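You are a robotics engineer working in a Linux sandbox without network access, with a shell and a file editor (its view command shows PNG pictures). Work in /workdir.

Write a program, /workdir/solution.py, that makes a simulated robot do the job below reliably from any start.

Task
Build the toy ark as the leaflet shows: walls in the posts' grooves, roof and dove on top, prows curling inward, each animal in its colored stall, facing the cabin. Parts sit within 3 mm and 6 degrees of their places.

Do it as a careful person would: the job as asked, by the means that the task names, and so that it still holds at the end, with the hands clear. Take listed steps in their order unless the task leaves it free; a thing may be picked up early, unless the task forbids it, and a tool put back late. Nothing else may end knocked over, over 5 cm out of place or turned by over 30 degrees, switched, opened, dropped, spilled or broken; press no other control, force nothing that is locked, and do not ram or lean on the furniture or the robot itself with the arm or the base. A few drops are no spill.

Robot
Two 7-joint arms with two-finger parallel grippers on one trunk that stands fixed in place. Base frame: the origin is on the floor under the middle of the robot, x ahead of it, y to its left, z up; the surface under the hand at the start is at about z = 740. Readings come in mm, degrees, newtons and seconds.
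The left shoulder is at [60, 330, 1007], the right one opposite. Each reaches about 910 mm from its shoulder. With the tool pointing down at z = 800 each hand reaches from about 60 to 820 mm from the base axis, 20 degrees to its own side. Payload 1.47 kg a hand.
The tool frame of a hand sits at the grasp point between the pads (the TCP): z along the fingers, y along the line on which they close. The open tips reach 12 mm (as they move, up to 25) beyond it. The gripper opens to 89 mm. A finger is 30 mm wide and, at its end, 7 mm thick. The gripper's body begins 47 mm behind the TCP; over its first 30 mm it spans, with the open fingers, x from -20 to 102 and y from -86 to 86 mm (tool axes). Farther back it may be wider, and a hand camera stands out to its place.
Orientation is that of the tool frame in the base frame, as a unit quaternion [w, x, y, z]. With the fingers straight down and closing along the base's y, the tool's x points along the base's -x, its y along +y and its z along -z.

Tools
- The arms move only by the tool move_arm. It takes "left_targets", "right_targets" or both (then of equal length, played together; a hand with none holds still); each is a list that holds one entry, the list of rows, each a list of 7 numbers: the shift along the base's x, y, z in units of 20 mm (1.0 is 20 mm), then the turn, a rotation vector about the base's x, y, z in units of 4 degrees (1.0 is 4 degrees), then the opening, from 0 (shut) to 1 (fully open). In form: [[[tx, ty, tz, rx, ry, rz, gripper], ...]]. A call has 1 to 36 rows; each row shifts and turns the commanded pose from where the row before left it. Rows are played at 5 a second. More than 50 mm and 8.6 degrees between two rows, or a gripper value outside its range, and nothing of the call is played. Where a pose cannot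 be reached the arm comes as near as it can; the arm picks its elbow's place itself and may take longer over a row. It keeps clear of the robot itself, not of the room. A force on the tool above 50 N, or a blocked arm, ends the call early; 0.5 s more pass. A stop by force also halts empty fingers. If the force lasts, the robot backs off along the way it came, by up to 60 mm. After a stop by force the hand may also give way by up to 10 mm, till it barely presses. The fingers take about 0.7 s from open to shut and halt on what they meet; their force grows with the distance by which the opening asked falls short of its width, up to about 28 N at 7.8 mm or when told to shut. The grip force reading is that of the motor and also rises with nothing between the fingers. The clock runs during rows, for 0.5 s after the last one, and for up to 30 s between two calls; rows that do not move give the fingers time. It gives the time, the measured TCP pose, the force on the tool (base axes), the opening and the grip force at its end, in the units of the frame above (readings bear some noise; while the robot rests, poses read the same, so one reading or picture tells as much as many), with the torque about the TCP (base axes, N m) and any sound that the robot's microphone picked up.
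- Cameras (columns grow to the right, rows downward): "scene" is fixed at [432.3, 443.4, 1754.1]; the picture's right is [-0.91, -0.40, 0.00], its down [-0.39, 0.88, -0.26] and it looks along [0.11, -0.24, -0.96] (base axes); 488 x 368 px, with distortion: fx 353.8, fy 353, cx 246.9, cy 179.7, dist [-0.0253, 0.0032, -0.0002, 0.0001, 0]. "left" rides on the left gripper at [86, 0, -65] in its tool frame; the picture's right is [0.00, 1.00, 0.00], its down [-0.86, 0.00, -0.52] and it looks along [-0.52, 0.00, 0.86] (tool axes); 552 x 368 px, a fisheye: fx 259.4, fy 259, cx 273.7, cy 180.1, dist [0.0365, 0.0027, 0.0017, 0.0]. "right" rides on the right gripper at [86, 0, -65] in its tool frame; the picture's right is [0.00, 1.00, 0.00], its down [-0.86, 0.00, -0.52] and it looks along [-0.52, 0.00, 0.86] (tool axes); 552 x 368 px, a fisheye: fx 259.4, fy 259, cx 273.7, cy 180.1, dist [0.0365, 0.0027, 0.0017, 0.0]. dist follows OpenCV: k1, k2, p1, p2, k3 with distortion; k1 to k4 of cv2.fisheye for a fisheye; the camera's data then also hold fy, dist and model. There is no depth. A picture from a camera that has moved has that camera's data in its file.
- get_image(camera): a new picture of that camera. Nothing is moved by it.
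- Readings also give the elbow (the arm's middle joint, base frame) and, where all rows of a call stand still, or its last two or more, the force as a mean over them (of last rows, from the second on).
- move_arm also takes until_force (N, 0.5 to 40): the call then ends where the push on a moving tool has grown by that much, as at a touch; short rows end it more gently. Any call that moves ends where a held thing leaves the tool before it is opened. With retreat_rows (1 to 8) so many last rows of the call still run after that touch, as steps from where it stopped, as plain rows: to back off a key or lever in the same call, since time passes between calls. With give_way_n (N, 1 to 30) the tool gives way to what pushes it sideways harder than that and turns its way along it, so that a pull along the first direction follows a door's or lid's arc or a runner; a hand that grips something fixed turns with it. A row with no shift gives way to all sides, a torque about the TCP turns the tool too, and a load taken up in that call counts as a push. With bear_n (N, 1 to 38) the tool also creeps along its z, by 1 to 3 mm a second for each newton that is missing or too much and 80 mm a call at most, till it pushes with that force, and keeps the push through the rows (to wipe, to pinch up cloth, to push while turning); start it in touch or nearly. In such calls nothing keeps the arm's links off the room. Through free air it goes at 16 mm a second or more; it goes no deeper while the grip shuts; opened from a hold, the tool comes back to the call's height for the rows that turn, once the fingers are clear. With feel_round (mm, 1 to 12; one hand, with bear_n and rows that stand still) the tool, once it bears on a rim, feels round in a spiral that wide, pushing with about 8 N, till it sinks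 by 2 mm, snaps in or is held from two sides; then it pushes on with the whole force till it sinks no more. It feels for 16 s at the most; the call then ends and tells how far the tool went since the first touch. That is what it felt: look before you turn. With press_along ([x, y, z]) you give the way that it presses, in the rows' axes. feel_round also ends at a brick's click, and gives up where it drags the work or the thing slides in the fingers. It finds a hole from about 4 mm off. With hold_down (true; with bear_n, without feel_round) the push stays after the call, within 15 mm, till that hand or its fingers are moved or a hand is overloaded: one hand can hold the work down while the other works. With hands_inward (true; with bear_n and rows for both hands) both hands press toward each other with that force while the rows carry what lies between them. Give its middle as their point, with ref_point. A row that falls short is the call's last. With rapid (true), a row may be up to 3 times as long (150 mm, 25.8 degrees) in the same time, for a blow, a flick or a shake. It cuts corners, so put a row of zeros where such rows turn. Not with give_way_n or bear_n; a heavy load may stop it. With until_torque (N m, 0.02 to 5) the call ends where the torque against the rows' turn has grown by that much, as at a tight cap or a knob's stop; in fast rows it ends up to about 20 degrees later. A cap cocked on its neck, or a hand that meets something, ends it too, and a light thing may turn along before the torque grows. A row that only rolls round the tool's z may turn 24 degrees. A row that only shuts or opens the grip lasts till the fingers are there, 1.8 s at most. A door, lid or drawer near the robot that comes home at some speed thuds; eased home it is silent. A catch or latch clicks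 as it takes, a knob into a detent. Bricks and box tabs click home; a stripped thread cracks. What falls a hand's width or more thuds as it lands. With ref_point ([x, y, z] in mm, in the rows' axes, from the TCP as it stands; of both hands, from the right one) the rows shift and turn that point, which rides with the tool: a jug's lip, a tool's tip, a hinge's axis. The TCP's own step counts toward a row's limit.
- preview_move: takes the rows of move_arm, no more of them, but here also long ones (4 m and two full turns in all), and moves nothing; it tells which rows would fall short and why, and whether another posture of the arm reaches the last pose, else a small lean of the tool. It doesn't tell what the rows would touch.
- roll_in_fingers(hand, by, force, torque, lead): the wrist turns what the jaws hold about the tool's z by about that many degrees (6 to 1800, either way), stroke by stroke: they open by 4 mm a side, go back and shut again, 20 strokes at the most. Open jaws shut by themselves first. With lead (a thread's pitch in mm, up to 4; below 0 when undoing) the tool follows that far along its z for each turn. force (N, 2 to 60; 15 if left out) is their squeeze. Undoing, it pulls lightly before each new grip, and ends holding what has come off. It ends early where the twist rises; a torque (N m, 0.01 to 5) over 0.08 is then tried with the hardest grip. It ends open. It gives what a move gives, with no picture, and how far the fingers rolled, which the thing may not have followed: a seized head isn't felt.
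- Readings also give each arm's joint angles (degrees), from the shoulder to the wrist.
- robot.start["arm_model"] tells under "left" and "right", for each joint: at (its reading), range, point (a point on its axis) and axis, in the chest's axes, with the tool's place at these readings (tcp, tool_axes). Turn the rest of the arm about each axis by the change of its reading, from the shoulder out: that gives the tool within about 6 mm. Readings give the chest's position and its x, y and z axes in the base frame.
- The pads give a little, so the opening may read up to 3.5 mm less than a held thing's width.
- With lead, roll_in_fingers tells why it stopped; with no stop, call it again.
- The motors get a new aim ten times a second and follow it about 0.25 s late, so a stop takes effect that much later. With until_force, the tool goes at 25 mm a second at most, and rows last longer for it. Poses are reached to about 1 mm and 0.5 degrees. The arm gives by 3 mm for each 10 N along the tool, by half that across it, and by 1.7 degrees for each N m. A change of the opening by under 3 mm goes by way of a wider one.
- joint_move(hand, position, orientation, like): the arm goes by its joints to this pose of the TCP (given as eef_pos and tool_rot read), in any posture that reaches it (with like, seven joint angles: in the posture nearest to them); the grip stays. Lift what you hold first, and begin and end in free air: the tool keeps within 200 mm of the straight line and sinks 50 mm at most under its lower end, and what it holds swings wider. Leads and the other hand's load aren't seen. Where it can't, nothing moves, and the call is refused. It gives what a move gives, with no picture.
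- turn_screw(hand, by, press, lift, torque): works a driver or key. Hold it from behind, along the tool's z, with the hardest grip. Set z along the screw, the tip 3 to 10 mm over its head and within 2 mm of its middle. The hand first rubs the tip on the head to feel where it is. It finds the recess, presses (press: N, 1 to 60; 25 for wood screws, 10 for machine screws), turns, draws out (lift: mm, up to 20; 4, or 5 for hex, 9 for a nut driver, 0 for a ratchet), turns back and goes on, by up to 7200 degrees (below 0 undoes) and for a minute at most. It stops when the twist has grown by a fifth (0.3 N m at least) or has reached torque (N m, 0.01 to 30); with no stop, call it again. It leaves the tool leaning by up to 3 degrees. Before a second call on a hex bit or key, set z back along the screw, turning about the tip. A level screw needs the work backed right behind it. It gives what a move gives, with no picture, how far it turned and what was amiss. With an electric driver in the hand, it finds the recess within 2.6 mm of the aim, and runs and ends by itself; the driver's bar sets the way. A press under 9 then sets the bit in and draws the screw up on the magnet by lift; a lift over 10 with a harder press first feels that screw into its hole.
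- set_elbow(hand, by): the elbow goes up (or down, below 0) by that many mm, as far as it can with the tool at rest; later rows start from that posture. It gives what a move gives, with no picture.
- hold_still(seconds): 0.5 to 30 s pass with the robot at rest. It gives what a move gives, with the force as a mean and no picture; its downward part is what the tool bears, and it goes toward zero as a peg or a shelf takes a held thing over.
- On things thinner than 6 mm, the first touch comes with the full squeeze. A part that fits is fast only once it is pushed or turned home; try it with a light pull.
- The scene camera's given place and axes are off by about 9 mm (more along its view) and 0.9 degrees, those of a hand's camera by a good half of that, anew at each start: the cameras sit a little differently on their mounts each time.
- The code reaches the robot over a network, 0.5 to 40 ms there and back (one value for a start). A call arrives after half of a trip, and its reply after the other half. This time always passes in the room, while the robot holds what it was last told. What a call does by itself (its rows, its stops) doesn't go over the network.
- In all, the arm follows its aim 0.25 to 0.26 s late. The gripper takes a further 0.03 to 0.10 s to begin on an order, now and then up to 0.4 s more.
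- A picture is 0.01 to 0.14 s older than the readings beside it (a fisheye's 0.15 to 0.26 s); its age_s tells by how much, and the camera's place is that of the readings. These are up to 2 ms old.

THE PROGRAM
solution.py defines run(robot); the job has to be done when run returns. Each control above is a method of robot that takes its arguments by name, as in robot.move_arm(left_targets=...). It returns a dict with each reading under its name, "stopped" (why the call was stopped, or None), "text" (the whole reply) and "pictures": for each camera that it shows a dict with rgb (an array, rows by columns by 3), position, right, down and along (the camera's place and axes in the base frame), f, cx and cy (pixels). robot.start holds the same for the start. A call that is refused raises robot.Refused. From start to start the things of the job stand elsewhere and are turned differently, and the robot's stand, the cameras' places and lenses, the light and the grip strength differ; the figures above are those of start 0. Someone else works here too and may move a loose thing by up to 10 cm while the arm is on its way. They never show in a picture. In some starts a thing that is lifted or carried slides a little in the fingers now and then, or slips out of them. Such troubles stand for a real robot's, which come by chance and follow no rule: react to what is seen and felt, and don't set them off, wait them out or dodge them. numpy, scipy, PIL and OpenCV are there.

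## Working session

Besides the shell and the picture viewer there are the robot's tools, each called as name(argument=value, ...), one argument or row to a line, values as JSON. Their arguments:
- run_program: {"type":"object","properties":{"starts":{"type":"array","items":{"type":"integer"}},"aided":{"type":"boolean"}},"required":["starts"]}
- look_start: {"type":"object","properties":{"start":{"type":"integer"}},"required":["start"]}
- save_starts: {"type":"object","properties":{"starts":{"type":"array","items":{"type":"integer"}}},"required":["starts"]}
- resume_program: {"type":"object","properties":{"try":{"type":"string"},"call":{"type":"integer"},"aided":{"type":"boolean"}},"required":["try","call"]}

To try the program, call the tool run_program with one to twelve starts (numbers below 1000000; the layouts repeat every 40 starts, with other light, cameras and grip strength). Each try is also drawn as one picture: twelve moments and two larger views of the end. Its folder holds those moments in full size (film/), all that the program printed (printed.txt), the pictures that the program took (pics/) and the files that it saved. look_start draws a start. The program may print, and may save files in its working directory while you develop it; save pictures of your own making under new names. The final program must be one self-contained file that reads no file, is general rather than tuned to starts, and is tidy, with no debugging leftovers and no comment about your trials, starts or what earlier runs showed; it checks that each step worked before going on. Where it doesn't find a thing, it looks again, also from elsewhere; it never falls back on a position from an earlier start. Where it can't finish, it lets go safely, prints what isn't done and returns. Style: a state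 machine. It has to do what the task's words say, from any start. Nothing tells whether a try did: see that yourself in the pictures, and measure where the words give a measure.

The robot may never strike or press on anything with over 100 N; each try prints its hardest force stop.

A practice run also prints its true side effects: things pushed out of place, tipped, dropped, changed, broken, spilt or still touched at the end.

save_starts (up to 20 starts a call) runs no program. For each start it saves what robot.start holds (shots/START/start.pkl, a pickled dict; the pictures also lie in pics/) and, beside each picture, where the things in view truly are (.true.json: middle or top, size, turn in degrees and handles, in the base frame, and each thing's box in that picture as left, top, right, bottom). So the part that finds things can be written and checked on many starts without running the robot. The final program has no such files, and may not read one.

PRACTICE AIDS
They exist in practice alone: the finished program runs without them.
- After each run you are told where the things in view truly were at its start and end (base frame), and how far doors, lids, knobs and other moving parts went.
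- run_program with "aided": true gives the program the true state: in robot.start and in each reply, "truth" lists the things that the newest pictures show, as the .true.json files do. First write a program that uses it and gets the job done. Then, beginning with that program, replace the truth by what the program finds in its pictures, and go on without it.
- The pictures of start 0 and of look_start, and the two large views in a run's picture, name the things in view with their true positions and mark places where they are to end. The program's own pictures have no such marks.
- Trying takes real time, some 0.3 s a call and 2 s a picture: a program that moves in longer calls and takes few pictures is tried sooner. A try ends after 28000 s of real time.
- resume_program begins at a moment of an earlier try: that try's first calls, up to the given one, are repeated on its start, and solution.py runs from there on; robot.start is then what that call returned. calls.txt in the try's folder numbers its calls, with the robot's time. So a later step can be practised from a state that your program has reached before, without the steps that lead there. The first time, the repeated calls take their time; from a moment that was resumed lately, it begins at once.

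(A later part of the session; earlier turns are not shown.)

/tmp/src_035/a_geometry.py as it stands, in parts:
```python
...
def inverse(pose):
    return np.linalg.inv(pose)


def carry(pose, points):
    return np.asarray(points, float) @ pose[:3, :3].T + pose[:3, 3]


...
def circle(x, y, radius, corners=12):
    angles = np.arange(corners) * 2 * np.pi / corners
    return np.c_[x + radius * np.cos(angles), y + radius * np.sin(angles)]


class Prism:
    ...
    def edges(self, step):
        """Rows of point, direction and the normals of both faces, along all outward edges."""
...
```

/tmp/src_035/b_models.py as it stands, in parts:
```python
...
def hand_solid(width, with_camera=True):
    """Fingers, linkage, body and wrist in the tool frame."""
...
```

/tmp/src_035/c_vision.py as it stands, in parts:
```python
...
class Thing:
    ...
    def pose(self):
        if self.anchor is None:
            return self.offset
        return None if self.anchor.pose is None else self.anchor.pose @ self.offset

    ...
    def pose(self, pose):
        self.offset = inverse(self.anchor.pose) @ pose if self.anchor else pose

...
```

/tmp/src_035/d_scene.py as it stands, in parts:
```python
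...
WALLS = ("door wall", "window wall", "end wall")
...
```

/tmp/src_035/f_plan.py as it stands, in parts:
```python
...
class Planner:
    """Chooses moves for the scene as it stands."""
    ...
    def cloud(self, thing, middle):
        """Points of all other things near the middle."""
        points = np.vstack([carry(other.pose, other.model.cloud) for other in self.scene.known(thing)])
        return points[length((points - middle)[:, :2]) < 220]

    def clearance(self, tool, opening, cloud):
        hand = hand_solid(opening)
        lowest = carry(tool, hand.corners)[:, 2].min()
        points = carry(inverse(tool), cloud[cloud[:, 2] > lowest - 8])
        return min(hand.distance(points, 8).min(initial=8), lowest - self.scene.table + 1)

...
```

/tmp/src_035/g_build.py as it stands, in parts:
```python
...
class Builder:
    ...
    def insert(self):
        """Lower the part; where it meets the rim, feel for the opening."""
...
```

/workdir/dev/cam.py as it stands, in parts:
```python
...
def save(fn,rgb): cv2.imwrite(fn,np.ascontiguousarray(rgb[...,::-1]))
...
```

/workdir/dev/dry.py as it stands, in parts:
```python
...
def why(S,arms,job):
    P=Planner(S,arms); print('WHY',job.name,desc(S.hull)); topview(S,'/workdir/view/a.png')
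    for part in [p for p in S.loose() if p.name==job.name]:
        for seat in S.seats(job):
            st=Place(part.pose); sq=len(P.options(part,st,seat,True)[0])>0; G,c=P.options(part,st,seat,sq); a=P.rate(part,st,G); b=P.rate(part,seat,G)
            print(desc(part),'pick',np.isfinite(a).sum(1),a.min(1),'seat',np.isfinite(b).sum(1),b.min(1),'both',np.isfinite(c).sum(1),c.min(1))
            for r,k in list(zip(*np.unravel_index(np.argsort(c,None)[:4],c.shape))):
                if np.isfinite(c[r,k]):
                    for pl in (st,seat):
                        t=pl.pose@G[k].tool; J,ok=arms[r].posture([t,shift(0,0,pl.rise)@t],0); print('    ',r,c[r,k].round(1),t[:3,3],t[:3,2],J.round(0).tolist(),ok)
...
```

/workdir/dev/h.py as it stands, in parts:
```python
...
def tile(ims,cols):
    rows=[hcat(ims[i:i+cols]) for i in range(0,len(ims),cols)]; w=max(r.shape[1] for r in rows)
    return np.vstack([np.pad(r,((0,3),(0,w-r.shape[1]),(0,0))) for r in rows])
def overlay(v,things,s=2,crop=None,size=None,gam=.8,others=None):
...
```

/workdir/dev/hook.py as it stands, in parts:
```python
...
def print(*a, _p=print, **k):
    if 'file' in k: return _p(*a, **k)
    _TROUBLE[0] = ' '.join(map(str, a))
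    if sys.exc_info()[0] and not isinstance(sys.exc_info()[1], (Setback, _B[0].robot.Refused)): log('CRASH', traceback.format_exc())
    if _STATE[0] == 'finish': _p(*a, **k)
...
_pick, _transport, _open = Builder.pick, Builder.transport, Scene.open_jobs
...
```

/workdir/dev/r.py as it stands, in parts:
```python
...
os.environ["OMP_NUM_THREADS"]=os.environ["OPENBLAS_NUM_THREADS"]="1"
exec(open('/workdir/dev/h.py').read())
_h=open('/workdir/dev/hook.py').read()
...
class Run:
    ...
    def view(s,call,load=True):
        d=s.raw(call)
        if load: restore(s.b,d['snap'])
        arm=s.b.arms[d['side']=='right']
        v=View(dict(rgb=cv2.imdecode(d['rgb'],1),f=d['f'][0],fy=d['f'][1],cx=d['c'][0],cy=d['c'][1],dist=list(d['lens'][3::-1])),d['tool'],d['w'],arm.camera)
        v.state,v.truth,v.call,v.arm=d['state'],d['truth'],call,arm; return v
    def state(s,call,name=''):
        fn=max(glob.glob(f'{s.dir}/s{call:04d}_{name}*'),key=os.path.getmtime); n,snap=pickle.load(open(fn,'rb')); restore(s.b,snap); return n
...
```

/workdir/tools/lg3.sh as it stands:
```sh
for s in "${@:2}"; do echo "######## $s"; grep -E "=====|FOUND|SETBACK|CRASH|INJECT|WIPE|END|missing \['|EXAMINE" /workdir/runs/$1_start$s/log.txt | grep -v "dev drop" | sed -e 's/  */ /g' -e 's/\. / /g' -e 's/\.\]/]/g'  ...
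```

run_program(
  starts=[2,9,14,27,4,31,17,21,38,32],
  aided=true,
)

```text
start 2: the program ran to its end; ended at 1241 s after 702 calls; force stops 0; side effects: none; picture: runs/035_start2/film.png
truly, at the start (base frame, mm): ark hull middle [699.0, -13.0, 767.0], turned -87.0 degrees; grooved post middle [482.0, 364.0, 783.0], turned -91.0 degrees; grooved post middle [531.0, 233.0, 783.0], turned 14.0 degrees; grooved post middle [569.0, 378.0, 783.0], turned 14.0 degrees; grooved post middle [475.0, 323.0, 783.0], turned 65.0 degrees; door wall middle [675.0, 296.0, 782.0], turned 0.0 degrees; window wall middle [675.0, 372.0, 782.0], turned 0.0 degrees; end wall middle [675.0, 334.0, 782.0], turned 0.0 degrees; end wall middle [675.0, 258.0, 782.0], turned 0.0 degrees; ark roof middle [735.0, -331.0, 765.0], turned 157.0 degrees; curled prow middle [487.0, -349.0, 781.0], turned -90.0 degrees; curled prow middle [603.0, -349.0, 781.0], turned -90.0 degrees; wooden dove middle [523.0, -398.0, 765.0], turned 162.0 degrees; wooden sheep middle [567.0, 174.0, 759.0], turned -167.0 degrees; wooden sheep middle [566.0, -276.0, 759.0], turned 55.0 degrees; wooden giraffe middle [527.0, 284.0, 780.0], turned -107.0 degrees
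truly, at the end (base frame, mm): ark hull middle [693.0, -14.0, 767.0], turned -91.0 degrees; grooved post middle [731.0, 40.0, 823.0], turned -1.0 degrees; grooved post middle [729.0, -69.0, 823.0], turned -91.0 degrees; grooved post middle [658.0, 41.0, 823.0], turned 89.0 degrees; grooved post middle [656.0, -68.0, 823.0], turned 179.0 degrees; door wall middle [657.0, -13.0, 830.0], turned -92.0 degrees; window wall middle [730.0, -15.0, 830.0], turned -91.0 degrees; end wall middle [695.0, 40.0, 830.0], turned -1.0 degrees; end wall middle [691.0, -69.0, 830.0], turned -1.0 degrees; ark roof middle [735.0, -331.0, 765.0], turned 157.0 degrees; curled prow middle [487.0, -349.0, 781.0], turned -90.0 degrees; curled prow middle [603.0, -349.0, 781.0], turned -90.0 degrees; wooden dove middle [523.0, -398.0, 765.0], turned 162.0 degrees; wooden sheep middle [567.0, 174.0, 759.0], turned -167.0 degrees; wooden sheep middle [566.0, -276.0, 759.0], turned 55.0 degrees; wooden giraffe middle [527.0, 284.0, 780.0], turned -107.0 degrees

start 9: the program ran to its end; ended at 1313 s after 776 calls; force stops 0; side effects: none; picture: runs/035_start9/film.png
truly, at the start (base frame, mm): ark hull middle [683.0, 46.0, 767.0], turned -88.0 degrees; grooved post middle [575.0, 360.0, 783.0], turned -110.0 degrees; grooved post middle [459.0, 316.0, 783.0], turned -19.0 degrees; grooved post middle [465.0, 403.0, 783.0], turned -6.0 degrees; grooved post middle [495.0, 254.0, 783.0], turned 78.0 degrees; door wall middle [675.0, 346.0, 782.0], turned 0.0 degrees; window wall middle [675.0, 422.0, 782.0], turned 0.0 degrees; end wall middle [675.0, 384.0, 782.0], turned 0.0 degrees; end wall middle [675.0, 308.0, 782.0], turned 0.0 degrees; ark roof middle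 [873.0, -230.0, 765.0], turned -53.0 degrees; curled prow middle [487.0, -299.0, 781.0], turned -90.0 degrees; curled prow middle [603.0, -299.0, 781.0], turned -90.0 degrees; wooden dove middle [530.0, -356.0, 765.0], turned 20.0 degrees; wooden sheep middle [538.0, 437.0, 759.0], turned -151.0 degrees; wooden sheep middle [481.0, -209.0, 759.0], turned 74.0 degrees; wooden giraffe middle [543.0, -226.0, 780.0], turned -102.0 degrees
truly, at the end (base frame, mm): ark hull middle [685.0, 46.0, 767.0], turned -88.0 degrees; grooved post middle [722.0, -8.0, 823.0], turned -88.0 degrees; grooved post middle [650.0, -11.0, 823.0], turned -178.0 degrees; grooved post middle [719.0, 102.0, 823.0], turned 2.0 degrees; grooved post middle [647.0, 99.0, 823.0], turned 92.0 degrees; door wall middle [649.0, 43.0, 830.0], turned -88.0 degrees; window wall middle [721.0, 46.0, 830.0], turned 92.0 degrees; end wall middle [686.0, -10.0, 830.0], turned 2.0 degrees; end wall middle [684.0, 100.0, 830.0], turned 2.0 degrees; ark roof middle [873.0, -230.0, 765.0], turned -53.0 degrees; curled prow middle [487.0, -299.0, 781.0], turned -90.0 degrees; curled prow middle [603.0, -299.0, 781.0], turned -90.0 degrees; wooden dove middle [530.0, -356.0, 765.0], turned 20.0 degrees; wooden sheep middle [538.0, 437.0, 759.0], turned -151.0 degrees; wooden sheep middle [481.0, -209.0, 759.0], turned 74.0 degrees; wooden giraffe middle [543.0, -226.0, 780.0], turned -102.0 degrees

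start 14: the program ran to its end; ended at 1520 s after 797 calls; force stops 0; side effects: none; picture: runs/035_start14/film.png
truly, at the start (base frame, mm): ark hull middle [722.0, 69.0, 767.0], turned -83.0 degrees; grooved post middle [542.0, 409.0, 783.0], turned -84.0 degrees; grooved post middle [582.0, 291.0, 783.0], turned 14.0 degrees; grooved post middle [632.0, 426.0, 783.0], turned 2.0 degrees; grooved post middle [615.0, 353.0, 783.0], turned 56.0 degrees; door wall middle [725.0, 346.0, 782.0], turned 0.0 degrees; window wall middle [725.0, 422.0, 782.0], turned 0.0 degrees; end wall middle [725.0, 384.0, 782.0], turned 0.0 degrees; end wall middle [725.0, 308.0, 782.0], turned 0.0 degrees; ark roof middle [868.0, -278.0, 765.0], turned -50.0 degrees; curled prow middle [537.0, -299.0, 781.0], turned -90.0 degrees; curled prow middle [653.0, -299.0, 781.0], turned -90.0 degrees; wooden dove middle [531.0, -168.0, 765.0], turned 30.0 degrees; wooden sheep middle [535.0, 182.0, 759.0], turned -89.0 degrees; wooden sheep middle [568.0, -222.0, 759.0], turned -2.0 degrees; wooden giraffe middle [517.0, -101.0, 780.0], turned 16.0 degrees
truly, at the end (base frame, mm): ark hull middle [678.0, 66.0, 767.0], turned -93.0 degrees; grooved post middle [639.0, 14.0, 823.0], turned 177.0 degrees; grooved post middle [717.0, 120.0, 823.0], turned -3.0 degrees; grooved post middle [645.0, 123.0, 823.0], turned 87.0 degrees; grooved post middle [710.0, 9.0, 823.0], turned -93.0 degrees; door wall middle [725.0, 343.0, 782.0], turned 0.0 degrees; window wall middle [711.0, 361.0, 791.0], turned 0.0 degrees; end wall middle [725.0, 387.0, 782.0], turned 0.0 degrees; end wall middle [725.0, 308.0, 782.0], turned 0.0 degrees; ark roof middle [868.0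, -278.0, 765.0], turned -50.0 degrees; curled prow middle [537.0, -299.0, 781.0], turned -90.0 degrees; curled prow middle [653.0, -299.0, 781.0], turned -90.0 degrees; wooden dove middle [531.0, -168.0, 765.0], turned 30.0 degrees; wooden sheep middle [535.0, 182.0, 759.0], turned -89.0 degrees; wooden sheep middle [568.0, -222.0, 759.0], turned -2.0 degrees; wooden giraffe middle [517.0, -101.0, 780.0], turned 16.0 degrees

start 27: the program ran to its end; ended at 1298 s after 731 calls; force stops 0; side effects: none; picture: runs/035_start27/film.png
truly, at the start (base frame, mm): ark hull middle [688.0, 2.0, 767.0], turned -86.0 degrees; grooved post middle [572.0, 282.0, 783.0], turned -93.0 degrees; grooved post middle [444.0, 227.0, 783.0], turned 7.0 degrees; grooved post middle [439.0, 348.0, 783.0], turned -12.0 degrees; grooved post middle [527.0, 367.0, 783.0], turned 61.0 degrees; door wall middle [675.0, 296.0, 782.0], turned 0.0 degrees; window wall middle [675.0, 372.0, 782.0], turned 0.0 degrees; end wall middle [675.0, 334.0, 782.0], turned 0.0 degrees; end wall middle [675.0, 258.0, 782.0], turned 0.0 degrees; ark roof middle [762.0, -305.0, 765.0], turned 19.0 degrees; curled prow middle [487.0, -349.0, 781.0], turned -90.0 degrees; curled prow middle [603.0, -349.0, 781.0], turned -90.0 degrees; wooden dove middle [635.0, -248.0, 765.0], turned 161.0 degrees; wooden sheep middle [446.0, 4.0, 759.0], turned -68.0 degrees; wooden sheep middle [433.0, -216.0, 759.0], turned 77.0 degrees; wooden giraffe middle [518.0, 317.0, 780.0], turned 15.0 degrees
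truly, at the end (base frame, mm): ark hull middle [689.0, 1.0, 767.0], turned -86.0 degrees; grooved post middle [649.0, 53.0, 823.0], turned 94.0 degrees; grooved post middle [729.0, -52.0, 823.0], turned -86.0 degrees; grooved post middle [721.0, 58.0, 823.0], turned 4.0 degrees; grooved post middle [657.0, -57.0, 823.0], turned -176.0 degrees; door wall middle [653.0, -1.0, 830.0], turned -86.0 degrees; window wall middle [725.0, 3.0, 830.0], turned -86.0 degrees; end wall middle [685.0, 56.0, 830.0], turned -176.0 degrees; end wall middle [693.0, -55.0, 830.0], turned -176.0 degrees; ark roof middle [762.0, -305.0, 765.0], turned 19.0 degrees; curled prow middle [487.0, -349.0, 781.0], turned -90.0 degrees; curled prow middle [603.0, -349.0, 781.0], turned -90.0 degrees; wooden dove middle [635.0, -248.0, 765.0], turned 161.0 degrees; wooden sheep middle [446.0, 4.0, 759.0], turned -68.0 degrees; wooden sheep middle [433.0, -216.0, 759.0], turned 77.0 degrees; wooden giraffe middle [455.0, 304.0, 780.0], turned 33.0 degrees

start 4: the program ran to its end; ended at 1506 s after 858 calls; force stops 0; side effects: ark wall left is still touched; picture: runs/035_start4/film.png
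truly, at the start (base frame, mm): ark hull middle [717.0, -65.0, 767.0], turned -90.0 degrees; grooved post middle [523.0, 222.0, 783.0], turned -82.0 degrees; grooved post middle [475.0, 242.0, 783.0], turned -4.0 degrees; grooved post middle [541.0, 304.0, 783.0], turned -2.0 degrees; grooved post middle [549.0, 143.0, 783.0], turned 103.0 degrees; door wall middle [675.0, 246.0, 782.0], turned 0.0 degrees; window wall middle [675.0, 322.0, 782.0], turned 0.0 degrees; end wall middle [675.0, 284.0, 782.0], turned 0.0 degrees; end wall middle [675.0, 208.0, 782.0], turned 0.0 degrees; ark roof middle [843.0, -400.0, 765.0], turned 32.0 degrees; curled prow middle [487.0, -399.0, 781.0], turned -90.0 degrees; curled prow middle [603.0, -399.0, 781.0], turned -90.0 degrees; wooden dove middle [504.0, -461.0, 765.0], turned 98.0 degrees; wooden sheep middle [582.0, -51.0, 759.0], turned -140.0 degrees; wooden sheep middle [628.0, -340.0, 759.0], turned 9.0 degrees; wooden giraffe middle [453.0, -83.0, 780.0], turned -94.0 degrees
truly, at the end (base frame, mm): ark hull middle [662.0, -66.0, 767.0], turned -86.0 degrees; grooved post middle [629.0, -123.0, 823.0], turned -177.0 degrees; grooved post middle [694.0, -9.0, 823.0], turned 4.0 degrees; grooved post middle [622.0, -13.0, 823.0], turned 94.0 degrees; grooved post middle [701.0, -118.0, 823.0], turned -87.0 degrees; door wall middle [626.0, -68.0, 830.0], turned -86.0 degrees; window wall middle [698.0, -64.0, 830.0], turned -86.0 degrees; end wall middle [530.0, 316.0, 835.0], turned 150.0 degrees; end wall middle [480.0, 201.0, 743.0], turned 180.0 degrees; ark roof middle [843.0, -400.0, 765.0], turned 32.0 degrees; curled prow middle [487.0, -399.0, 781.0], turned -90.0 degrees; curled prow middle [603.0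, -399.0, 781.0], turned -90.0 degrees; wooden dove middle [504.0, -461.0, 765.0], turned 98.0 degrees; wooden sheep middle [466.0, -259.0, 759.0], turned 30.0 degrees; wooden sheep middle [628.0, -340.0, 759.0], turned 9.0 degrees; wooden giraffe middle [453.0, -83.0, 780.0], turned -94.0 degrees

start 31: the program ran to its end; ended at 1445 s after 861 calls; force stops 0; side effects: none; picture: runs/035_start31/film.png
truly, at the start (base frame, mm): ark hull middle [716.0, 14.0, 767.0], turned -95.0 degrees; grooved post middle [457.0, 399.0, 783.0], turned -90.0 degrees; grooved post middle [512.0, 267.0, 783.0], turned 16.0 degrees; grooved post middle [495.0, 363.0, 783.0], turned 23.0 degrees; grooved post middle [525.0, 201.0, 783.0], turned 76.0 degrees; door wall middle [675.0, 296.0, 782.0], turned 0.0 degrees; window wall middle [675.0, 372.0, 782.0], turned 0.0 degrees; end wall middle [675.0, 334.0, 782.0], turned 0.0 degrees; end wall middle [675.0, 258.0, 782.0], turned 0.0 degrees; ark roof middle [735.0, -341.0, 765.0], turned -166.0 degrees; curled prow middle [487.0, -349.0, 781.0], turned -90.0 degrees; curled prow middle [603.0, -349.0, 781.0], turned -90.0 degrees; wooden dove middle [569.0, -379.0, 765.0], turned -114.0 degrees; wooden sheep middle [512.0, 140.0, 759.0], turned 112.0 degrees; wooden sheep middle [852.0, -209.0, 759.0], turned -165.0 degrees; wooden giraffe middle [582.0, 149.0, 780.0], turned 61.0 degrees
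truly, at the end (base frame, mm): ark hull middle [695.0, 15.0, 767.0], turned -90.0 degrees; grooved post middle [658.0, -40.0, 823.0], turned 180.0 degrees; grooved post middle [730.0, -40.0, 823.0], turned -90.0 degrees; grooved post middle [659.0, 70.0, 823.0], turned 90.0 degrees; grooved post middle [731.0, 70.0, 823.0], turned 0.0 degrees; door wall middle [659.0, 15.0, 830.0], turned -90.0 degrees; window wall middle [730.0, 15.0, 830.0], turned 90.0 degrees; end wall middle [694.0, 70.0, 830.0], turned 0.0 degrees; end wall middle [694.0, -40.0, 830.0], turned 0.0 degrees; ark roof middle [735.0, -341.0, 765.0], turned -166.0 degrees; curled prow middle [487.0, -349.0, 781.0], turned -90.0 degrees; curled prow middle [603.0, -349.0, 781.0], turned -90.0 degrees; wooden dove middle [569.0, -379.0, 765.0], turned -114.0 degrees; wooden sheep middle [512.0, 140.0, 759.0], turned 112.0 degrees; wooden sheep middle [470.0, -120.0, 759.0], turned 0.0 degrees; wooden giraffe middle [471.0, -30.0, 780.0], turned 0.0 degrees

start 17: the program ran to its end; ended at 1501 s after 866 calls; force stops 0; side effects: ark wall left is still touched; picture: runs/035_start17/film.png
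truly, at the start (base frame, mm): ark hull middle [766.0, -13.0, 767.0], turned -94.0 degrees; grooved post middle [480.0, 313.0, 783.0], turned -78.0 degrees; grooved post middle [515.0, 202.0, 783.0], turned 4.0 degrees; grooved post middle [520.0, 365.0, 783.0], turned -14.0 degrees; grooved post middle [587.0, 257.0, 783.0], turned 64.0 degrees; door wall middle [725.0, 296.0, 782.0], turned 0.0 degrees; window wall middle [725.0, 372.0, 782.0], turned 0.0 degrees; end wall middle [725.0, 334.0, 782.0], turned 0.0 degrees; end wall middle [725.0, 258.0, 782.0], turned 0.0 degrees; ark roof middle [874.0, -356.0, 765.0], turned -77.0 degrees; curled prow middle [537.0, -349.0, 781.0], turned -90.0 degrees; curled prow middle [653.0, -349.0, 781.0], turned -90.0 degrees; wooden dove middle [513.0, -190.0, 765.0], turned -109.0 degrees; wooden sheep middle [572.0, -35.0, 759.0], turned -114.0 degrees; wooden sheep middle [614.0, 197.0, 759.0], turned -4.0 degrees; wooden giraffe middle [643.0, 287.0, 780.0], turned -120.0 degrees
truly, at the end (base frame, mm): ark hull middle [694.0, -14.0, 767.0], turned -90.0 degrees; grooved post middle [658.0, 41.0, 823.0], turned 90.0 degrees; grooved post middle [730.0, -68.0, 823.0], turned -90.0 degrees; grooved post middle [730.0, 42.0, 823.0], turned 0.0 degrees; grooved post middle [658.0, -69.0, 823.0], turned -180.0 degrees; door wall middle [658.0, -13.0, 830.0], turned -90.0 degrees; window wall middle [730.0, -13.0, 830.0], turned -90.0 degrees; end wall middle [521.0, 260.0, 776.0], turned 0.0 degrees; end wall middle [693.0, -69.0, 830.0], turned -180.0 degrees; ark roof middle [874.0, -356.0, 765.0], turned -77.0 degrees; curled prow middle [537.0, -349.0, 781.0], turned -90.0 degrees; curled prow middle [653.0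, -349.0, 781.0], turned -90.0 degrees; wooden dove middle [513.0, -190.0, 765.0], turned -109.0 degrees; wooden sheep middle [572.0, -35.0, 759.0], turned -114.0 degrees; wooden sheep middle [614.0, 197.0, 759.0], turned -4.0 degrees; wooden giraffe middle [642.0, 284.0, 780.0], turned -118.0 degrees

start 21: the program ran to its end; ended at 1177 s after 684 calls; force stops 0; side effects: none; picture: runs/035_start21/film.png
truly, at the start (base frame, mm): ark hull middle [711.0, 33.0, 767.0], turned -86.0 degrees; grooved post middle [481.0, 413.0, 783.0], turned -116.0 degrees; grooved post middle [547.0, 232.0, 783.0], turned 11.0 degrees; grooved post middle [525.0, 446.0, 783.0], turned -25.0 degrees; grooved post middle [505.0, 293.0, 783.0], turned 115.0 degrees; door wall middle [675.0, 346.0, 782.0], turned 0.0 degrees; window wall middle [675.0, 422.0, 782.0], turned 0.0 degrees; end wall middle [675.0, 384.0, 782.0], turned 0.0 degrees; end wall middle [675.0, 308.0, 782.0], turned 0.0 degrees; ark roof middle [787.0, -275.0, 765.0], turned 178.0 degrees; curled prow middle [487.0, -299.0, 781.0], turned -90.0 degrees; curled prow middle [603.0, -299.0, 781.0], turned -90.0 degrees; wooden dove middle [636.0, -238.0, 765.0], turned -5.0 degrees; wooden sheep middle [550.0, 114.0, 759.0], turned -77.0 degrees; wooden sheep middle [524.0, -368.0, 759.0], turned -178.0 degrees; wooden giraffe middle [542.0, -52.0, 780.0], turned 20.0 degrees
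truly, at the end (base frame, mm): ark hull middle [694.0, 32.0, 767.0], turned -89.0 degrees; grooved post middle [731.0, -23.0, 823.0], turned -89.0 degrees; grooved post middle [657.0, 86.0, 823.0], turned 91.0 degrees; grooved post middle [729.0, 88.0, 823.0], turned 1.0 degrees; grooved post middle [659.0, -24.0, 823.0], turned -179.0 degrees; door wall middle [659.0, 31.0, 830.0], turned -89.0 degrees; window wall middle [730.0, 32.0, 830.0], turned -89.0 degrees; end wall middle [692.0, 87.0, 830.0], turned 1.0 degrees; end wall middle [695.0, -24.0, 830.0], turned 1.0 degrees; ark roof middle [787.0, -275.0, 765.0], turned 178.0 degrees; curled prow middle [487.0, -299.0, 781.0], turned -90.0 degrees; curled prow middle [603.0, -299.0, 781.0], turned -90.0 degrees; wooden dove middle [636.0, -238.0, 765.0], turned -5.0 degrees; wooden sheep middle [550.0, 114.0, 759.0], turned -77.0 degrees; wooden sheep middle [524.0, -368.0, 759.0], turned -178.0 degrees; wooden giraffe middle [542.0, -52.0, 780.0], turned 20.0 degrees

start 38: the program ran to its end; ended at 953 s after 549 calls; force stops 0; side effects: none; picture: runs/035_start38/film.png
truly, at the start (base frame, mm): ark hull middle [678.0, 44.0, 767.0], turned -90.0 degrees; grooved post middle [479.0, 423.0, 783.0], turned -64.0 degrees; grooved post middle [583.0, 278.0, 783.0], turned 18.0 degrees; grooved post middle [473.0, 337.0, 783.0], turned -23.0 degrees; grooved post middle [523.0, 237.0, 783.0], turned 52.0 degrees; door wall middle [675.0, 346.0, 782.0], turned 0.0 degrees; window wall middle [675.0, 422.0, 782.0], turned 0.0 degrees; end wall middle [675.0, 384.0, 782.0], turned 0.0 degrees; end wall middle [675.0, 308.0, 782.0], turned 0.0 degrees; ark roof middle [726.0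, -258.0, 765.0], turned 127.0 degrees; curled prow middle [487.0, -299.0, 781.0], turned -90.0 degrees; curled prow middle [603.0, -299.0, 781.0], turned -90.0 degrees; wooden dove middle [606.0, -343.0, 765.0], turned -165.0 degrees; wooden sheep middle [532.0, 376.0, 759.0], turned 164.0 degrees; wooden sheep middle [520.0, 90.0, 759.0], turned 103.0 degrees; wooden giraffe middle [549.0, -65.0, 780.0], turned 12.0 degrees
truly, at the end (base frame, mm): ark hull middle [678.0, 45.0, 767.0], turned -90.0 degrees; grooved post middle [642.0, -10.0, 823.0], turned 180.0 degrees; grooved post middle [642.0, 100.0, 823.0], turned 90.0 degrees; grooved post middle [714.0, -10.0, 823.0], turned -90.0 degrees; grooved post middle [714.0, 100.0, 823.0], turned 0.0 degrees; door wall middle [642.0, 45.0, 830.0], turned 90.0 degrees; window wall middle [714.0, 46.0, 830.0], turned -90.0 degrees; end wall middle [679.0, 101.0, 830.0], turned 180.0 degrees; end wall middle [679.0, -10.0, 830.0], turned 180.0 degrees; ark roof middle [726.0, -258.0, 765.0], turned 127.0 degrees; curled prow middle [487.0, -299.0, 781.0], turned -90.0 degrees; curled prow middle [603.0, -299.0, 781.0], turned -90.0 degrees; wooden dove middle [606.0, -343.0, 765.0], turned -165.0 degrees; wooden sheep middle [532.0, 376.0, 759.0], turned 164.0 degrees; wooden sheep middle [520.0, 90.0, 759.0], turned 103.0 degrees; wooden giraffe middle [549.0, -65.0, 780.0], turned 12.0 degrees

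start 32: the program ran to its end; ended at 1529 s after 869 calls; force stops 0; side effects: none; picture: runs/035_start32/film.png
truly, at the start (base frame, mm): ark hull middle [690.0, 42.0, 767.0], turned -87.0 degrees; grooved post middle [453.0, 311.0, 783.0], turned -67.0 degrees; grooved post middle [505.0, 251.0, 783.0], turned 18.0 degrees; grooved post middle [452.0, 440.0, 783.0], turned 27.0 degrees; grooved post middle [538.0, 334.0, 783.0], turned 116.0 degrees; door wall middle [675.0, 346.0, 782.0], turned 0.0 degrees; window wall middle [675.0, 422.0, 782.0], turned 0.0 degrees; end wall middle [675.0, 384.0, 782.0], turned 0.0 degrees; end wall middle [675.0, 308.0, 782.0], turned 0.0 degrees; ark roof middle [517.0, -154.0, 765.0], turned 72.0 degrees; curled prow middle [487.0, -299.0, 781.0], turned -90.0 degrees; curled prow middle [603.0, -299.0, 781.0], turned -90.0 degrees; wooden dove middle [632.0, -220.0, 765.0], turned 113.0 degrees; wooden sheep middle [772.0, 422.0, 759.0], turned 145.0 degrees; wooden sheep middle [559.0, -347.0, 759.0], turned 44.0 degrees; wooden giraffe middle [563.0, 178.0, 780.0], turned -116.0 degrees
truly, at the end (base frame, mm): ark hull middle [691.0, 39.0, 767.0], turned -87.0 degrees; grooved post middle [453.0, 311.0, 783.0], turned -67.0 degrees; grooved post middle [505.0, 251.0, 783.0], turned 18.0 degrees; grooved post middle [452.0, 440.0, 783.0], turned 27.0 degrees; grooved post middle [538.0, 334.0, 783.0], turned 116.0 degrees; door wall middle [675.0, 346.0, 782.0], turned 0.0 degrees; window wall middle [675.0, 422.0, 782.0], turned 0.0 degrees; end wall middle [675.0, 384.0, 782.0], turned 0.0 degrees; end wall middle [675.0, 308.0, 782.0], turned 0.0 degrees; ark roof middle [517.0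, -155.0, 765.0], turned 72.0 degrees; curled prow middle [487.0, -299.0, 781.0], turned -90.0 degrees; curled prow middle [614.0, -364.0, 747.0], turned 175.0 degrees; wooden dove middle [632.0, -220.0, 765.0], turned 113.0 degrees; wooden sheep middle [705.0, 183.0, 806.0], turned -87.0 degrees; wooden sheep middle [663.0, 181.0, 806.0], turned -87.0 degrees; wooden giraffe middle [707.0, 135.0, 827.0], turned -87.0 degrees
```

```bash
cd /workdir; cp /tmp/final_033.py solution.py; bash tools/lg3.sh 035 14 32 | cut -c1-135
```

```text
######## 14
[257 409] INJECT slip at [725 354 875] 50
[280 439] FOUND window wall [712 373 760] yaw 0.2 up [ 0 -0.45 0.89] 1.32 True TRUE [-0.1 0.5 -0.2] yaw -0 tilt 27 
[280 439] left window wall [712 373 760] yaw 0.2 up [ 0 -0.45 0.89] cost 7.4 lean 35 24 -> [732 68 794] 
[289 470] SETBACK in pick pick: the fingers closed to 13 mm on the window wall, not 6
[313 507] FOUND window wall [712 377 760] yaw 0.2 up [ 0 -0.5 0.87] 1.35 True TRUE [-0.2 0 0.7] yaw -0 tilt 30 
[313 507] left window wall [712 377 760] yaw 0.2 up [ 0 -0.5 0.87] cost 8.4 lean 37 24 -> [732 68 794] 
[322 545] SETBACK in pick pick: the fingers closed to 15 mm on the window wall, not 6
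[346 581] FOUND window wall [711 380 760] yaw 0.2 up [ 0.01 -0.53 0.85] 1.32 True TRUE [ 0 -0.7 0.5] yaw -0 tilt 32 
[346 581] left window wall [711 380 760] yaw 0.2 up [ 0.01 -0.53 0.85] cost 18.0 lean 34 12 -> [725 422 746] STOP 
[355 618] SETBACK in pick pick: the fingers closed to 12 mm on the window wall, not 6
[379 654] FOUND window wall [711 380 760] yaw 0.5 up [ 0.01 -0.53 0.85] 1.28 True TRUE [ 0.3 -0.8 0.7] yaw -0 tilt 32 
[379 654] left window wall [711 380 760] yaw 0.5 up [ 0.01 -0.53 0.85] cost 18.0 lean 34 12 -> [725 422 746] STOP 
[388 693] SETBACK in pick pick: the fingers closed to 13 mm on the window wall, not 6
[412 729] FOUND window wall [710 380 760] yaw 0.4 up [ 0.01 -0.52 0.85] 1.32 True TRUE [-0.3 -0.7 0.6] yaw -0 tilt 32 
[412 729] left window wall [710 380 760] yaw 0.4 up [ 0.01 -0.52 0.85] cost 18.0 lean 39 24 -> [725 422 746] STOP 
[421 763] SETBACK in pick pick: the fingers closed to 13 mm on the window wall, not 6
[445 799] FOUND window wall [710 380 760] yaw -179 up [ 0.01 -0.53 0.85] 1.27 True TRUE [-0.1 -0.5 0.3] yaw 180 tilt 32 
[445 799] left window wall [710 380 760] yaw -179 up [ 0.01 -0.53 0.85] cost 17.8 lean 39 24 -> [725 422 746] STOP 
[454 846] SETBACK in pick pick: the fingers closed to 13 mm on the window wall, not 6
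[478 879] FOUND window wall [711 378 761] yaw 179 up [-0.02 -0.51 0.86] 1.26 True TRUE [ 0.1 0.3 -1.1] yaw -180 tilt 32 
[478 879] left window wall [711 378 761] yaw 179 up [-0.02 -0.51 0.86] cost 8.8 lean 39 24 -> [732 68 794] 
[487 913] SETBACK in pick pick: the fingers closed to 14 mm on the window wall, not 6
[511 946] search cpu 17 missing ['window wall']
[569 1042] search cpu 31 missing ['window wall']
[627 1160] FOUND window wall [711 386 768] yaw 0.0 up [ 0 -0.68 0.74] 1.21 True TRUE [-0.6 -1.7 -3.3] yaw -0 tilt 32 
[627 1160] right hull [696 67.8 739] yaw -89.0  cost 0.9 lean 14 PULL
[661 1245] FOUND hull [690 66.1 739] yaw -93.0  1.57 False TRUE [ 0 -0.1 0.2] yaw 0 tilt 0 
[661 1245] left hull [690 66.1 739] yaw -93.0  cost 0.9 lean 14 PULL
[693 1304] FOUND hull [683 67.2 739] yaw -89.6  1.58 False TRUE [ 0.1 -0.2 0.2] yaw -0 tilt 0 
[693 1304] left giraffe [586 150 739] yaw -140  cost 7.8 lean 12 12 -> [519 -0 740] STOP 
[714 1350] right hull [683 67.2 739] yaw -89.6  cost 0.9 lean 14 PULL
[748 1417] FOUND hull [677 66.3 739] yaw -93.1  1.57 False TRUE [ 0.5 -0.3 0.2] yaw 0 tilt 0 
[748 1417] left lion [583 -78.2 739] yaw -164  cost 6.1 lean 0 0 -> [579 375 740] STOP 
[791 1498] FOUND end wall [725 383 745] yaw 0.1 up [0 0.11 0.99] 1.48 False TRUE [-0.4 -0 0.8] yaw -0 tilt 6 
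[791 1498] left hull [677 66.3 739] yaw -93.1  cost 0.9 lean 14 PULL
[797 1520] END ['window wall', 'door wall', 'end wall', 'end wall'] cpu 312 MB 220 setbacks 8
######## 32
[115 185] INJECT slip at [564 -27 829] 0
[139 216] FOUND elephant [529 -3.5 748] yaw 178 up [-0.02 -1 -0.02] 1.51 False 
[139 216] right elephant [529 -3.5 748] yaw 178 up [-0.02 -1 -0.02] cost 0.7 lean 0 PULL
[171 272] FOUND elephant [461 -17.2 748] yaw -174 up [ 0.09 -1 -0.02] 1.39 False 
[171 272] right elephant [ 454 -344 740 ] yaw -28.0  cost 2.5 lean 12 12 -> [716 -53 787] 
[186 304] INJECT slip at [ 453 -347 829] 0
[210 332] FOUND elephant [ 502 -328 763 ] yaw -116 up [ 0.91 -0.36 -0.22] 1.43 True 
[210 332] right elephant [ 502 -328 763 ] yaw -116 up [ 0.91 -0.36 -0.22] cost 2.4 lean 0 PULL
[219 364] WIPE [-62.4 -27.6 -18.7] F [ 0.7 -0.2 -0.6] None
[235 382] FOUND elephant [ 497 -330 758] yaw -115 up [ 0.92 -0.39 -0.09] 1.46 True 
[235 382] left elephant [461 -17.2 748] yaw -174 up [ 0.09 -1 -0.02] cost 24.2 lean 11 11 -> [539 396 748] STOP ROUGH up [ 0 -1 -0]
[279 461] left elephant [538 395 748] yaw -0.5 up [ 0.01 1 -0.02] cost 15.4 lean 55 36 -> [454 185 740] STOP ROUGH 
[322 534] right elephant [453 184 740 ] yaw -29.7  cost 1.7 lean 12 12 -> [716 -53 787] 
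[346 579] right elephant [ 497 -330 758] yaw -115 up [ 0.92 -0.39 -0.09] cost 26.9 lean 23 11 -> [475 172 748] STOP ROUGH up [ 0 -1 -0]
[389 649] right elephant [475 171 748] yaw 57.8 up [-0.85 0.53 -0.02] cost 14.5 lean 55 36 -> [550 -19 740] STOP ROUGH 
[432 717] right elephant [549 -18.6 740 ] yaw -118  cost 0.8 lean 0 0 -> [674 -56 787] 
[454 754] left giraffe [563 178 740 ] yaw -115  cost 1.2 lean 0 0 -> [707 138 787] 
[478 794] left giraffe [ 434 -270 740 ] yaw -143  cost 2.6 lean 12 12 -> [664 136 787] 
[501 830] right lion [463 5.3 740 ] yaw 0.3  cost 1.5 lean 12 12 -> [ 718 -101 787] 
[528 880] right lion [498 103 740 ] yaw -54.1  cost 0.9 lean 0 0 -> [ 676 -104 787] 
[552 925] left sheep [773 421 740 ] yaw 145  cost 1.5 lean 12 12 -> [705 185 787] 
[568 952] INJECT slip at [773 423 824] 0
[592 987] FOUND sheep [759 439 740 ] yaw 153  1.40 False TRUE [-0.5 0.2 0 ] yaw -0 tilt 0 
[592 987] left sheep [759 439 740 ] yaw 153  cost 2.4 lean 12 12 -> [705 185 787] 
[616 1030] right sheep [ 558 -347 740 ] yaw 44.6  cost 6.8 lean 0 0 -> [534 0 740] STOP 
[639 1077] left sheep [534 0.1 740 ] yaw 0.0  cost 1.0 lean 0 0 -> [662 183 787] 
[655 1104] INJECT slip at [552 21 833] 8
[679 1141] FOUND sheep [579 -61.4 748] yaw 145 up [ 0.57 0.82 -0.03] 1.38 False TRUE [-0.9 0.4 0.4] yaw -0 tilt 92 
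[679 1141] right sheep [579 -61.4 748] yaw 145 up [ 0.57 0.82 -0.03] cost 1.2 lean 20 PULL
[712 1220] FOUND sheep [543 -7.9 748] yaw 111 up [ 0.93 0.37 -0.03] 1.58 False TRUE [0.2 0.2 0.4] yaw 0 tilt 92 
[712 1220] left sheep [543 -7.9 748] yaw 111 up [ 0.93 0.37 -0.03] cost 24.4 lean 10 10 -> [521 -9 748] STOP ROUGH up [ 0 1 -0]
[756 1311] left sheep [520 -9.8 748] yaw 178 up [ 0.02 1 -0.03] cost 15.9 lean 56 36 -> [469 10 740] STOP ROUGH 
[799 1380] left sheep [470 9.1 740 ] yaw 2.5  cost 1.0 lean 0 0 -> [662 183 787] 
[823 1426] right prow [ 602 -295 746] yaw -90.4  cost 1.0 lean 0 0 -> [ 699 -142 780] 
[839 1453] INJECT slip at [ 617 -278 853] 8
[863 1490] FOUND prow [ 621 -330 747 ] yaw 174 up [-0.09 -1 0 ] 1.63 False TRUE [-0.4 0.2 0 ] yaw 0 tilt 90 
[863 1490] right prow [ 621 -330 747 ] yaw 174 up [-0.09 -1 0 ] cost 0.8 lean 0 PULL
[869 1529] END ['prow', 'prow'] cpu 169 MB 212 setbacks 5
```

```bash
cd /workdir && for s in 2 9 27 4 31 17 21 38; do echo "## $s inj $(grep -c INJECT runs/035_start$s/log.txt) pulls $(grep -c PULL runs/035_start$s/log.txt) moves $(grep -c ===== runs/035_start$s/log.txt)"; bash tools/lg3.sh 035 $s | grep -E "SETBACK|CRASH|missing|END" | cut -c1-120; done
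```

```text
## 2 inj 2 pulls 1 moves 19
[294 494] SETBACK in release release: the window wall is not seen where it was
[370 632] SETBACK in approach approach: the end wall is not seen where it was
[497 863] SETBACK in release release: the end wall is not seen where it was
[565 1002] SETBACK in release release: the end wall is not seen where it was
[699 1241] END [] cpu 121 MB 211 setbacks 6
## 9 inj 2 pulls 0 moves 18
[460 849] SETBACK in approach approach: the end wall is not seen where it was
[776 1313] END [] cpu 132 MB 211 setbacks 6
## 27 inj 4 pulls 0 moves 17
[617 1094] SETBACK in release release: the end wall is not seen where it was
[729 1298] END [] cpu 194 MB 211 setbacks 6
## 4 inj 4 pulls 5 moves 24
[491 809] SETBACK in pick pick: the fingers closed to 12 mm on the door wall, not 6
[524 878] SETBACK in pick pick: the fingers closed to 13 mm on the door wall, not 6
[557 956] SETBACK in pick pick: the fingers closed to 9 mm on the door wall, not 6
[629 1084] SETBACK in approach approach: the end wall is not seen where it was
[658 1129] SETBACK in approach approach: the end wall is not seen where it was
[779 1353] SETBACK in release release: the end wall is not seen where it was
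[858 1506] END ['end wall', 'end wall'] cpu 206 MB 212 setbacks 10
## 31 inj 2 pulls 2 moves 19
[628 1041] SETBACK in approach approach: the end wall is not seen where it was
[694 1147] search cpu 10 missing ['end wall']
[861 1444] END [] cpu 142 MB 211 setbacks 3
## 17 inj 3 pulls 5 moves 21
[432 704] search cpu 16 missing ['door wall']
[659 1148] SETBACK in release release: the end wall is not seen where it was
[866 1501] END ['end wall'] cpu 179 MB 212 setbacks 4
## 21 inj 2 pulls 2 moves 17
[370 625] SETBACK in pick pick: the hand met something on its way down to the end wall
[530 899] SETBACK in release release: the end wall is not seen where it was
[574 984] SETBACK in release release: the end wall is not seen where it was
[684 1177] END [] cpu 111 MB 211 setbacks 5
## 38 inj 3 pulls 1 moves 14
[549 953] END [] cpu 94 MB 211 setbacks 3
```

```bash
cd /workdir && cat > /tmp/t12.py <<'EOF'
import sys; sys.path.insert(0,'/workdir/dev')
from r import *
ims=[]
for run,calls in (('035_start14',(289,322,355,487)),('035_start4',(491,524,557)),('035_start21',(370,))):
    R=Run(run); S=R.S
    for c in calls:
        c0=max(int(f.split('/')[-1][1:5]) for f in glob.glob(R.dir+'/s*_pick.pkl') if int(f.split('/')[-1][1:5])<c)
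        v=R.view(max(x for x in R.calls if x<=c0)); R.state(c0,'pick'); m=R.b.move; P=Planner(S,R.b.arms); tool=m.thing.pose@m.grasp.tool; cl=P.cloud(m.thing,tool[:3,3])
        print(run,c,m.thing.name,m.thing.pose[2,:3],m.grasp.tool[:3,3].round(),'open',round(P.clearance(tool,m.grasp.opening,cl),1),'closed',round(P.clearance(tool,6,cl),1))
        im=np.full((300,300,3),255,'u1')
        def dots(Q,col):
            Q=carry(inverse(tool),Q)
            for p in Q[np.abs(Q[:,0])<17]: cv2.circle(im,(int(150+p[1]*2),int(150+p[2]*2)),1,col,-1)
        dots(cl,(130,130,130)); dots(carry(m.thing.pose,m.thing.model.cloud),(0,0,255)); dots(carry(tool,np.vstack([p.edges(2)[:,0] for p in hand_solid(14).prisms])),(255,0,0))
        ims+=[im,cv2.resize(overlay(v,[t for t in S.parts if t.name in WALLS and t.pose is not None],3,crop=m.thing,size=300),(300,300))]
save('/workdir/view/a.png',tile(ims,4))
EOF
python /tmp/t12.py; bash tools/lg3.sh 035 4 17 | cut -c1-128 | sed -n '8,200p' | sed 's/TRUE.*//'
```

```text
035_start14 289 window wall [0.   0.45 0.89] [-6. -0. 87.] open 3.0 closed -0.9
035_start14 322 window wall [0.01 0.49 0.87] [-21.  -0.  87.] open 1.8 closed -0.8
035_start14 355 window wall [-0.02  0.53  0.85] [-52.  -0.  85.] open 2.4 closed -0.6
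035_start14 487 window wall [-0.01 -0.5   0.87] [ 6. -0. 87.] open 1.7 closed -1.4
035_start4 491 door wall [ 0.01 -0.28  0.96] [18. -0. 78.] open 3.1 closed -0.9
035_start4 524 door wall [0.   0.32 0.95] [-18.  -0.  78.] open 2.4 closed -1.0
035_start4 557 door wall [ 0.02 -0.35  0.94] [18. -0. 85.] open 3.7 closed 0.9
035_start21 370 end wall [0.   0.01 1.  ] [ 3. -0. 70.] open 8.0 closed 8.0
[482 773] left door wall [661 223 760] yaw 179 up [-0 -0.28 0.96] cost 3.8 lean 20 12 -> [626 -68 794] 
[491 809] SETBACK in pick pick: the fingers closed to 12 mm on the door wall, not 6
[515 843] FOUND door wall [661 225 760] yaw 0.0 up [ 0 -0.32 0.95] 1.51 True 
[515 843] left door wall [661 225 760] yaw 0.0 up [ 0 -0.32 0.95] cost 4.1 lean 22 12 -> [626 -68 794] 
[524 878] SETBACK in pick pick: the fingers closed to 13 mm on the door wall, not 6
[548 915] FOUND door wall [661 228 760] yaw 179 up [ 0 -0.35 0.94] 1.46 True 
[548 915] left door wall [661 228 760] yaw 179 up [ 0 -0.35 0.94] cost 4.4 lean 24 12 -> [626 -68 794] 
[557 956] SETBACK in pick pick: the fingers closed to 9 mm on the door wall, not 6
[581 989] FOUND door wall [662 227 760] yaw 0.0 up [ 0 -0.34 0.94] 1.42 True 
[581 989] left door wall [662 227 760] yaw 0.0 up [ 0 -0.34 0.94] cost 4.4 lean 23 12 -> [626 -68 794] 
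[623 1070] left end wall [674 284 745] yaw 0.3 up [ 0 -0.01 1 ] cost 4.4 lean 24 24 -> [ 665 -121 794] 
[629 1084] SETBACK in approach approach: the end wall is not seen where it was
[652 1120] FOUND end wall [674 284 745] yaw -0.1 up [-0 -0.11 0.99] 1.72 False 
[652 1120] left end wall [675 207 745] yaw 0.3  cost 4.4 lean 24 24 -> [ 665 -121 794] 
[658 1129] SETBACK in approach approach: the end wall is not seen where it was
[681 1165] FOUND end wall [675 208 745] yaw -0.0 up [ 0 -0.11 0.99] 1.81 False 
[681 1165] left end wall [675 208 745] yaw -0.0 up [ 0 -0.11 0.99] cost 4.4 lean 25 24 -> [ 665 -121 794] 
[696 1187] INJECT slip at [671 135 875] 50
[719 1221] FOUND end wall [555 180 742] yaw -79.5 up [-0.98 -0.18 0 ] 1.58 False 
[719 1221] left end wall [674 284 745] yaw -0.1 up [-0 -0.11 0.99] cost 4.4 lean 25 24 -> [ 665 -121 794] 
[734 1256] INJECT slip at [672 280 846] 0
[758 1293] FOUND end wall [522 271 809] yaw 5.4 up [-0 0 -1] 1.46 True 
[758 1293] left end wall [555 180 742] yaw -79.5 up [-0.98 -0.18 0 ] cost 19.8 lean 45 45 -> [480 165 740] STOP ROUGH 
[779 1353] SETBACK in release release: the end wall is not seen where it was
[802 1386] FOUND end wall [480 165 742] yaw 179 up [0 1 0] 1.47 False 
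[802 1386] right end wall [522 271 809] yaw 5.4 up [-0 0 -1] cost 21.9 lean 36 54 -> [512 284 770] STOP up [-1 0 0]
[847 1482] left end wall [512 283 769] yaw -30.6 up [ 0.5 0.87 -0 ] cost 7.7 lean 54 36 -> [ 665 -121 794] 
[858 1506] END ['end wall', 'end wall'] cpu 206 MB 212 setbacks 10
######## 17
[409 667] INJECT slip at [720 250 873] 25
[432 704] search cpu 16 missing ['door wall']
[490 800] FOUND door wall [824 266 754] yaw 163 up [ 0.27 0.96 -0.05] 1.25 True 
[490 800] left door wall [824 266 754] yaw 163 up [ 0.27 0.96 -0.05] cost 26.4 lean 26 54 -> [761 296 795] STOP ROUGH up [ 1 -0 
[538 903] left door wall [760 295 794] yaw -79.5 up [-1 -0 0] cost 6.9 lean 36 54 -> [658 -14 794] 
[561 948] left end wall [724 334 745] yaw 0.2  cost 4.9 lean 24 24 -> [694 -68 794] 
[576 975] INJECT slip at [718 288 871] 25
[599 1009] FOUND end wall [582 239 742] yaw -152 up [-0.46 0.89 0 ] 1.61 False 
[599 1009] left end wall [725 257 745] yaw 0.2  cost 5.0 lean 24 24 -> [694 -68 794] 
[614 1044] INJECT slip at [730 257 848] 0
[638 1082] FOUND end wall [859 281 809] yaw -167 up [ 0 0 -1] 1.43 True 
[638 1082] left end wall [582 239 742] yaw -152 up [-0.46 0.89 0 ] cost 20.7 lean 45 45 -> [520 145 740] STOP ROUGH 
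[659 1148] SETBACK in release release: the end wall is not seen where it was
[682 1181] FOUND end wall [519 144 741] yaw 0.2 up [ 0 -1 0] 1.44 True 
[682 1181] left end wall [859 281 809] yaw -167 up [ 0 0 -1] cost 22.4 lean 54 36 -> [548 311 770] STOP up [1 0 0]
[753 1307] left end wall [547 309 769] yaw -60.3 up [-0.49 -0.87 -0 ] cost 8.3 lean 54 36 -> [694 -68 794] 
[776 1352] left end wall [519 144 741] yaw 0.2 up [ 0 -1 0] cost 29.0 lean 1 0 -> [530 335 743] STOP ROUGH up [0 1 0]
[819 1426] left end wall [531 334 742] yaw -0.3 up [-0 -1 0] cost 20.8 lean 45 45 -> [520 260 740] STOP ROUGH 
[866 1501] END ['end wall'] cpu 179 MB 212 setbacks 4
```

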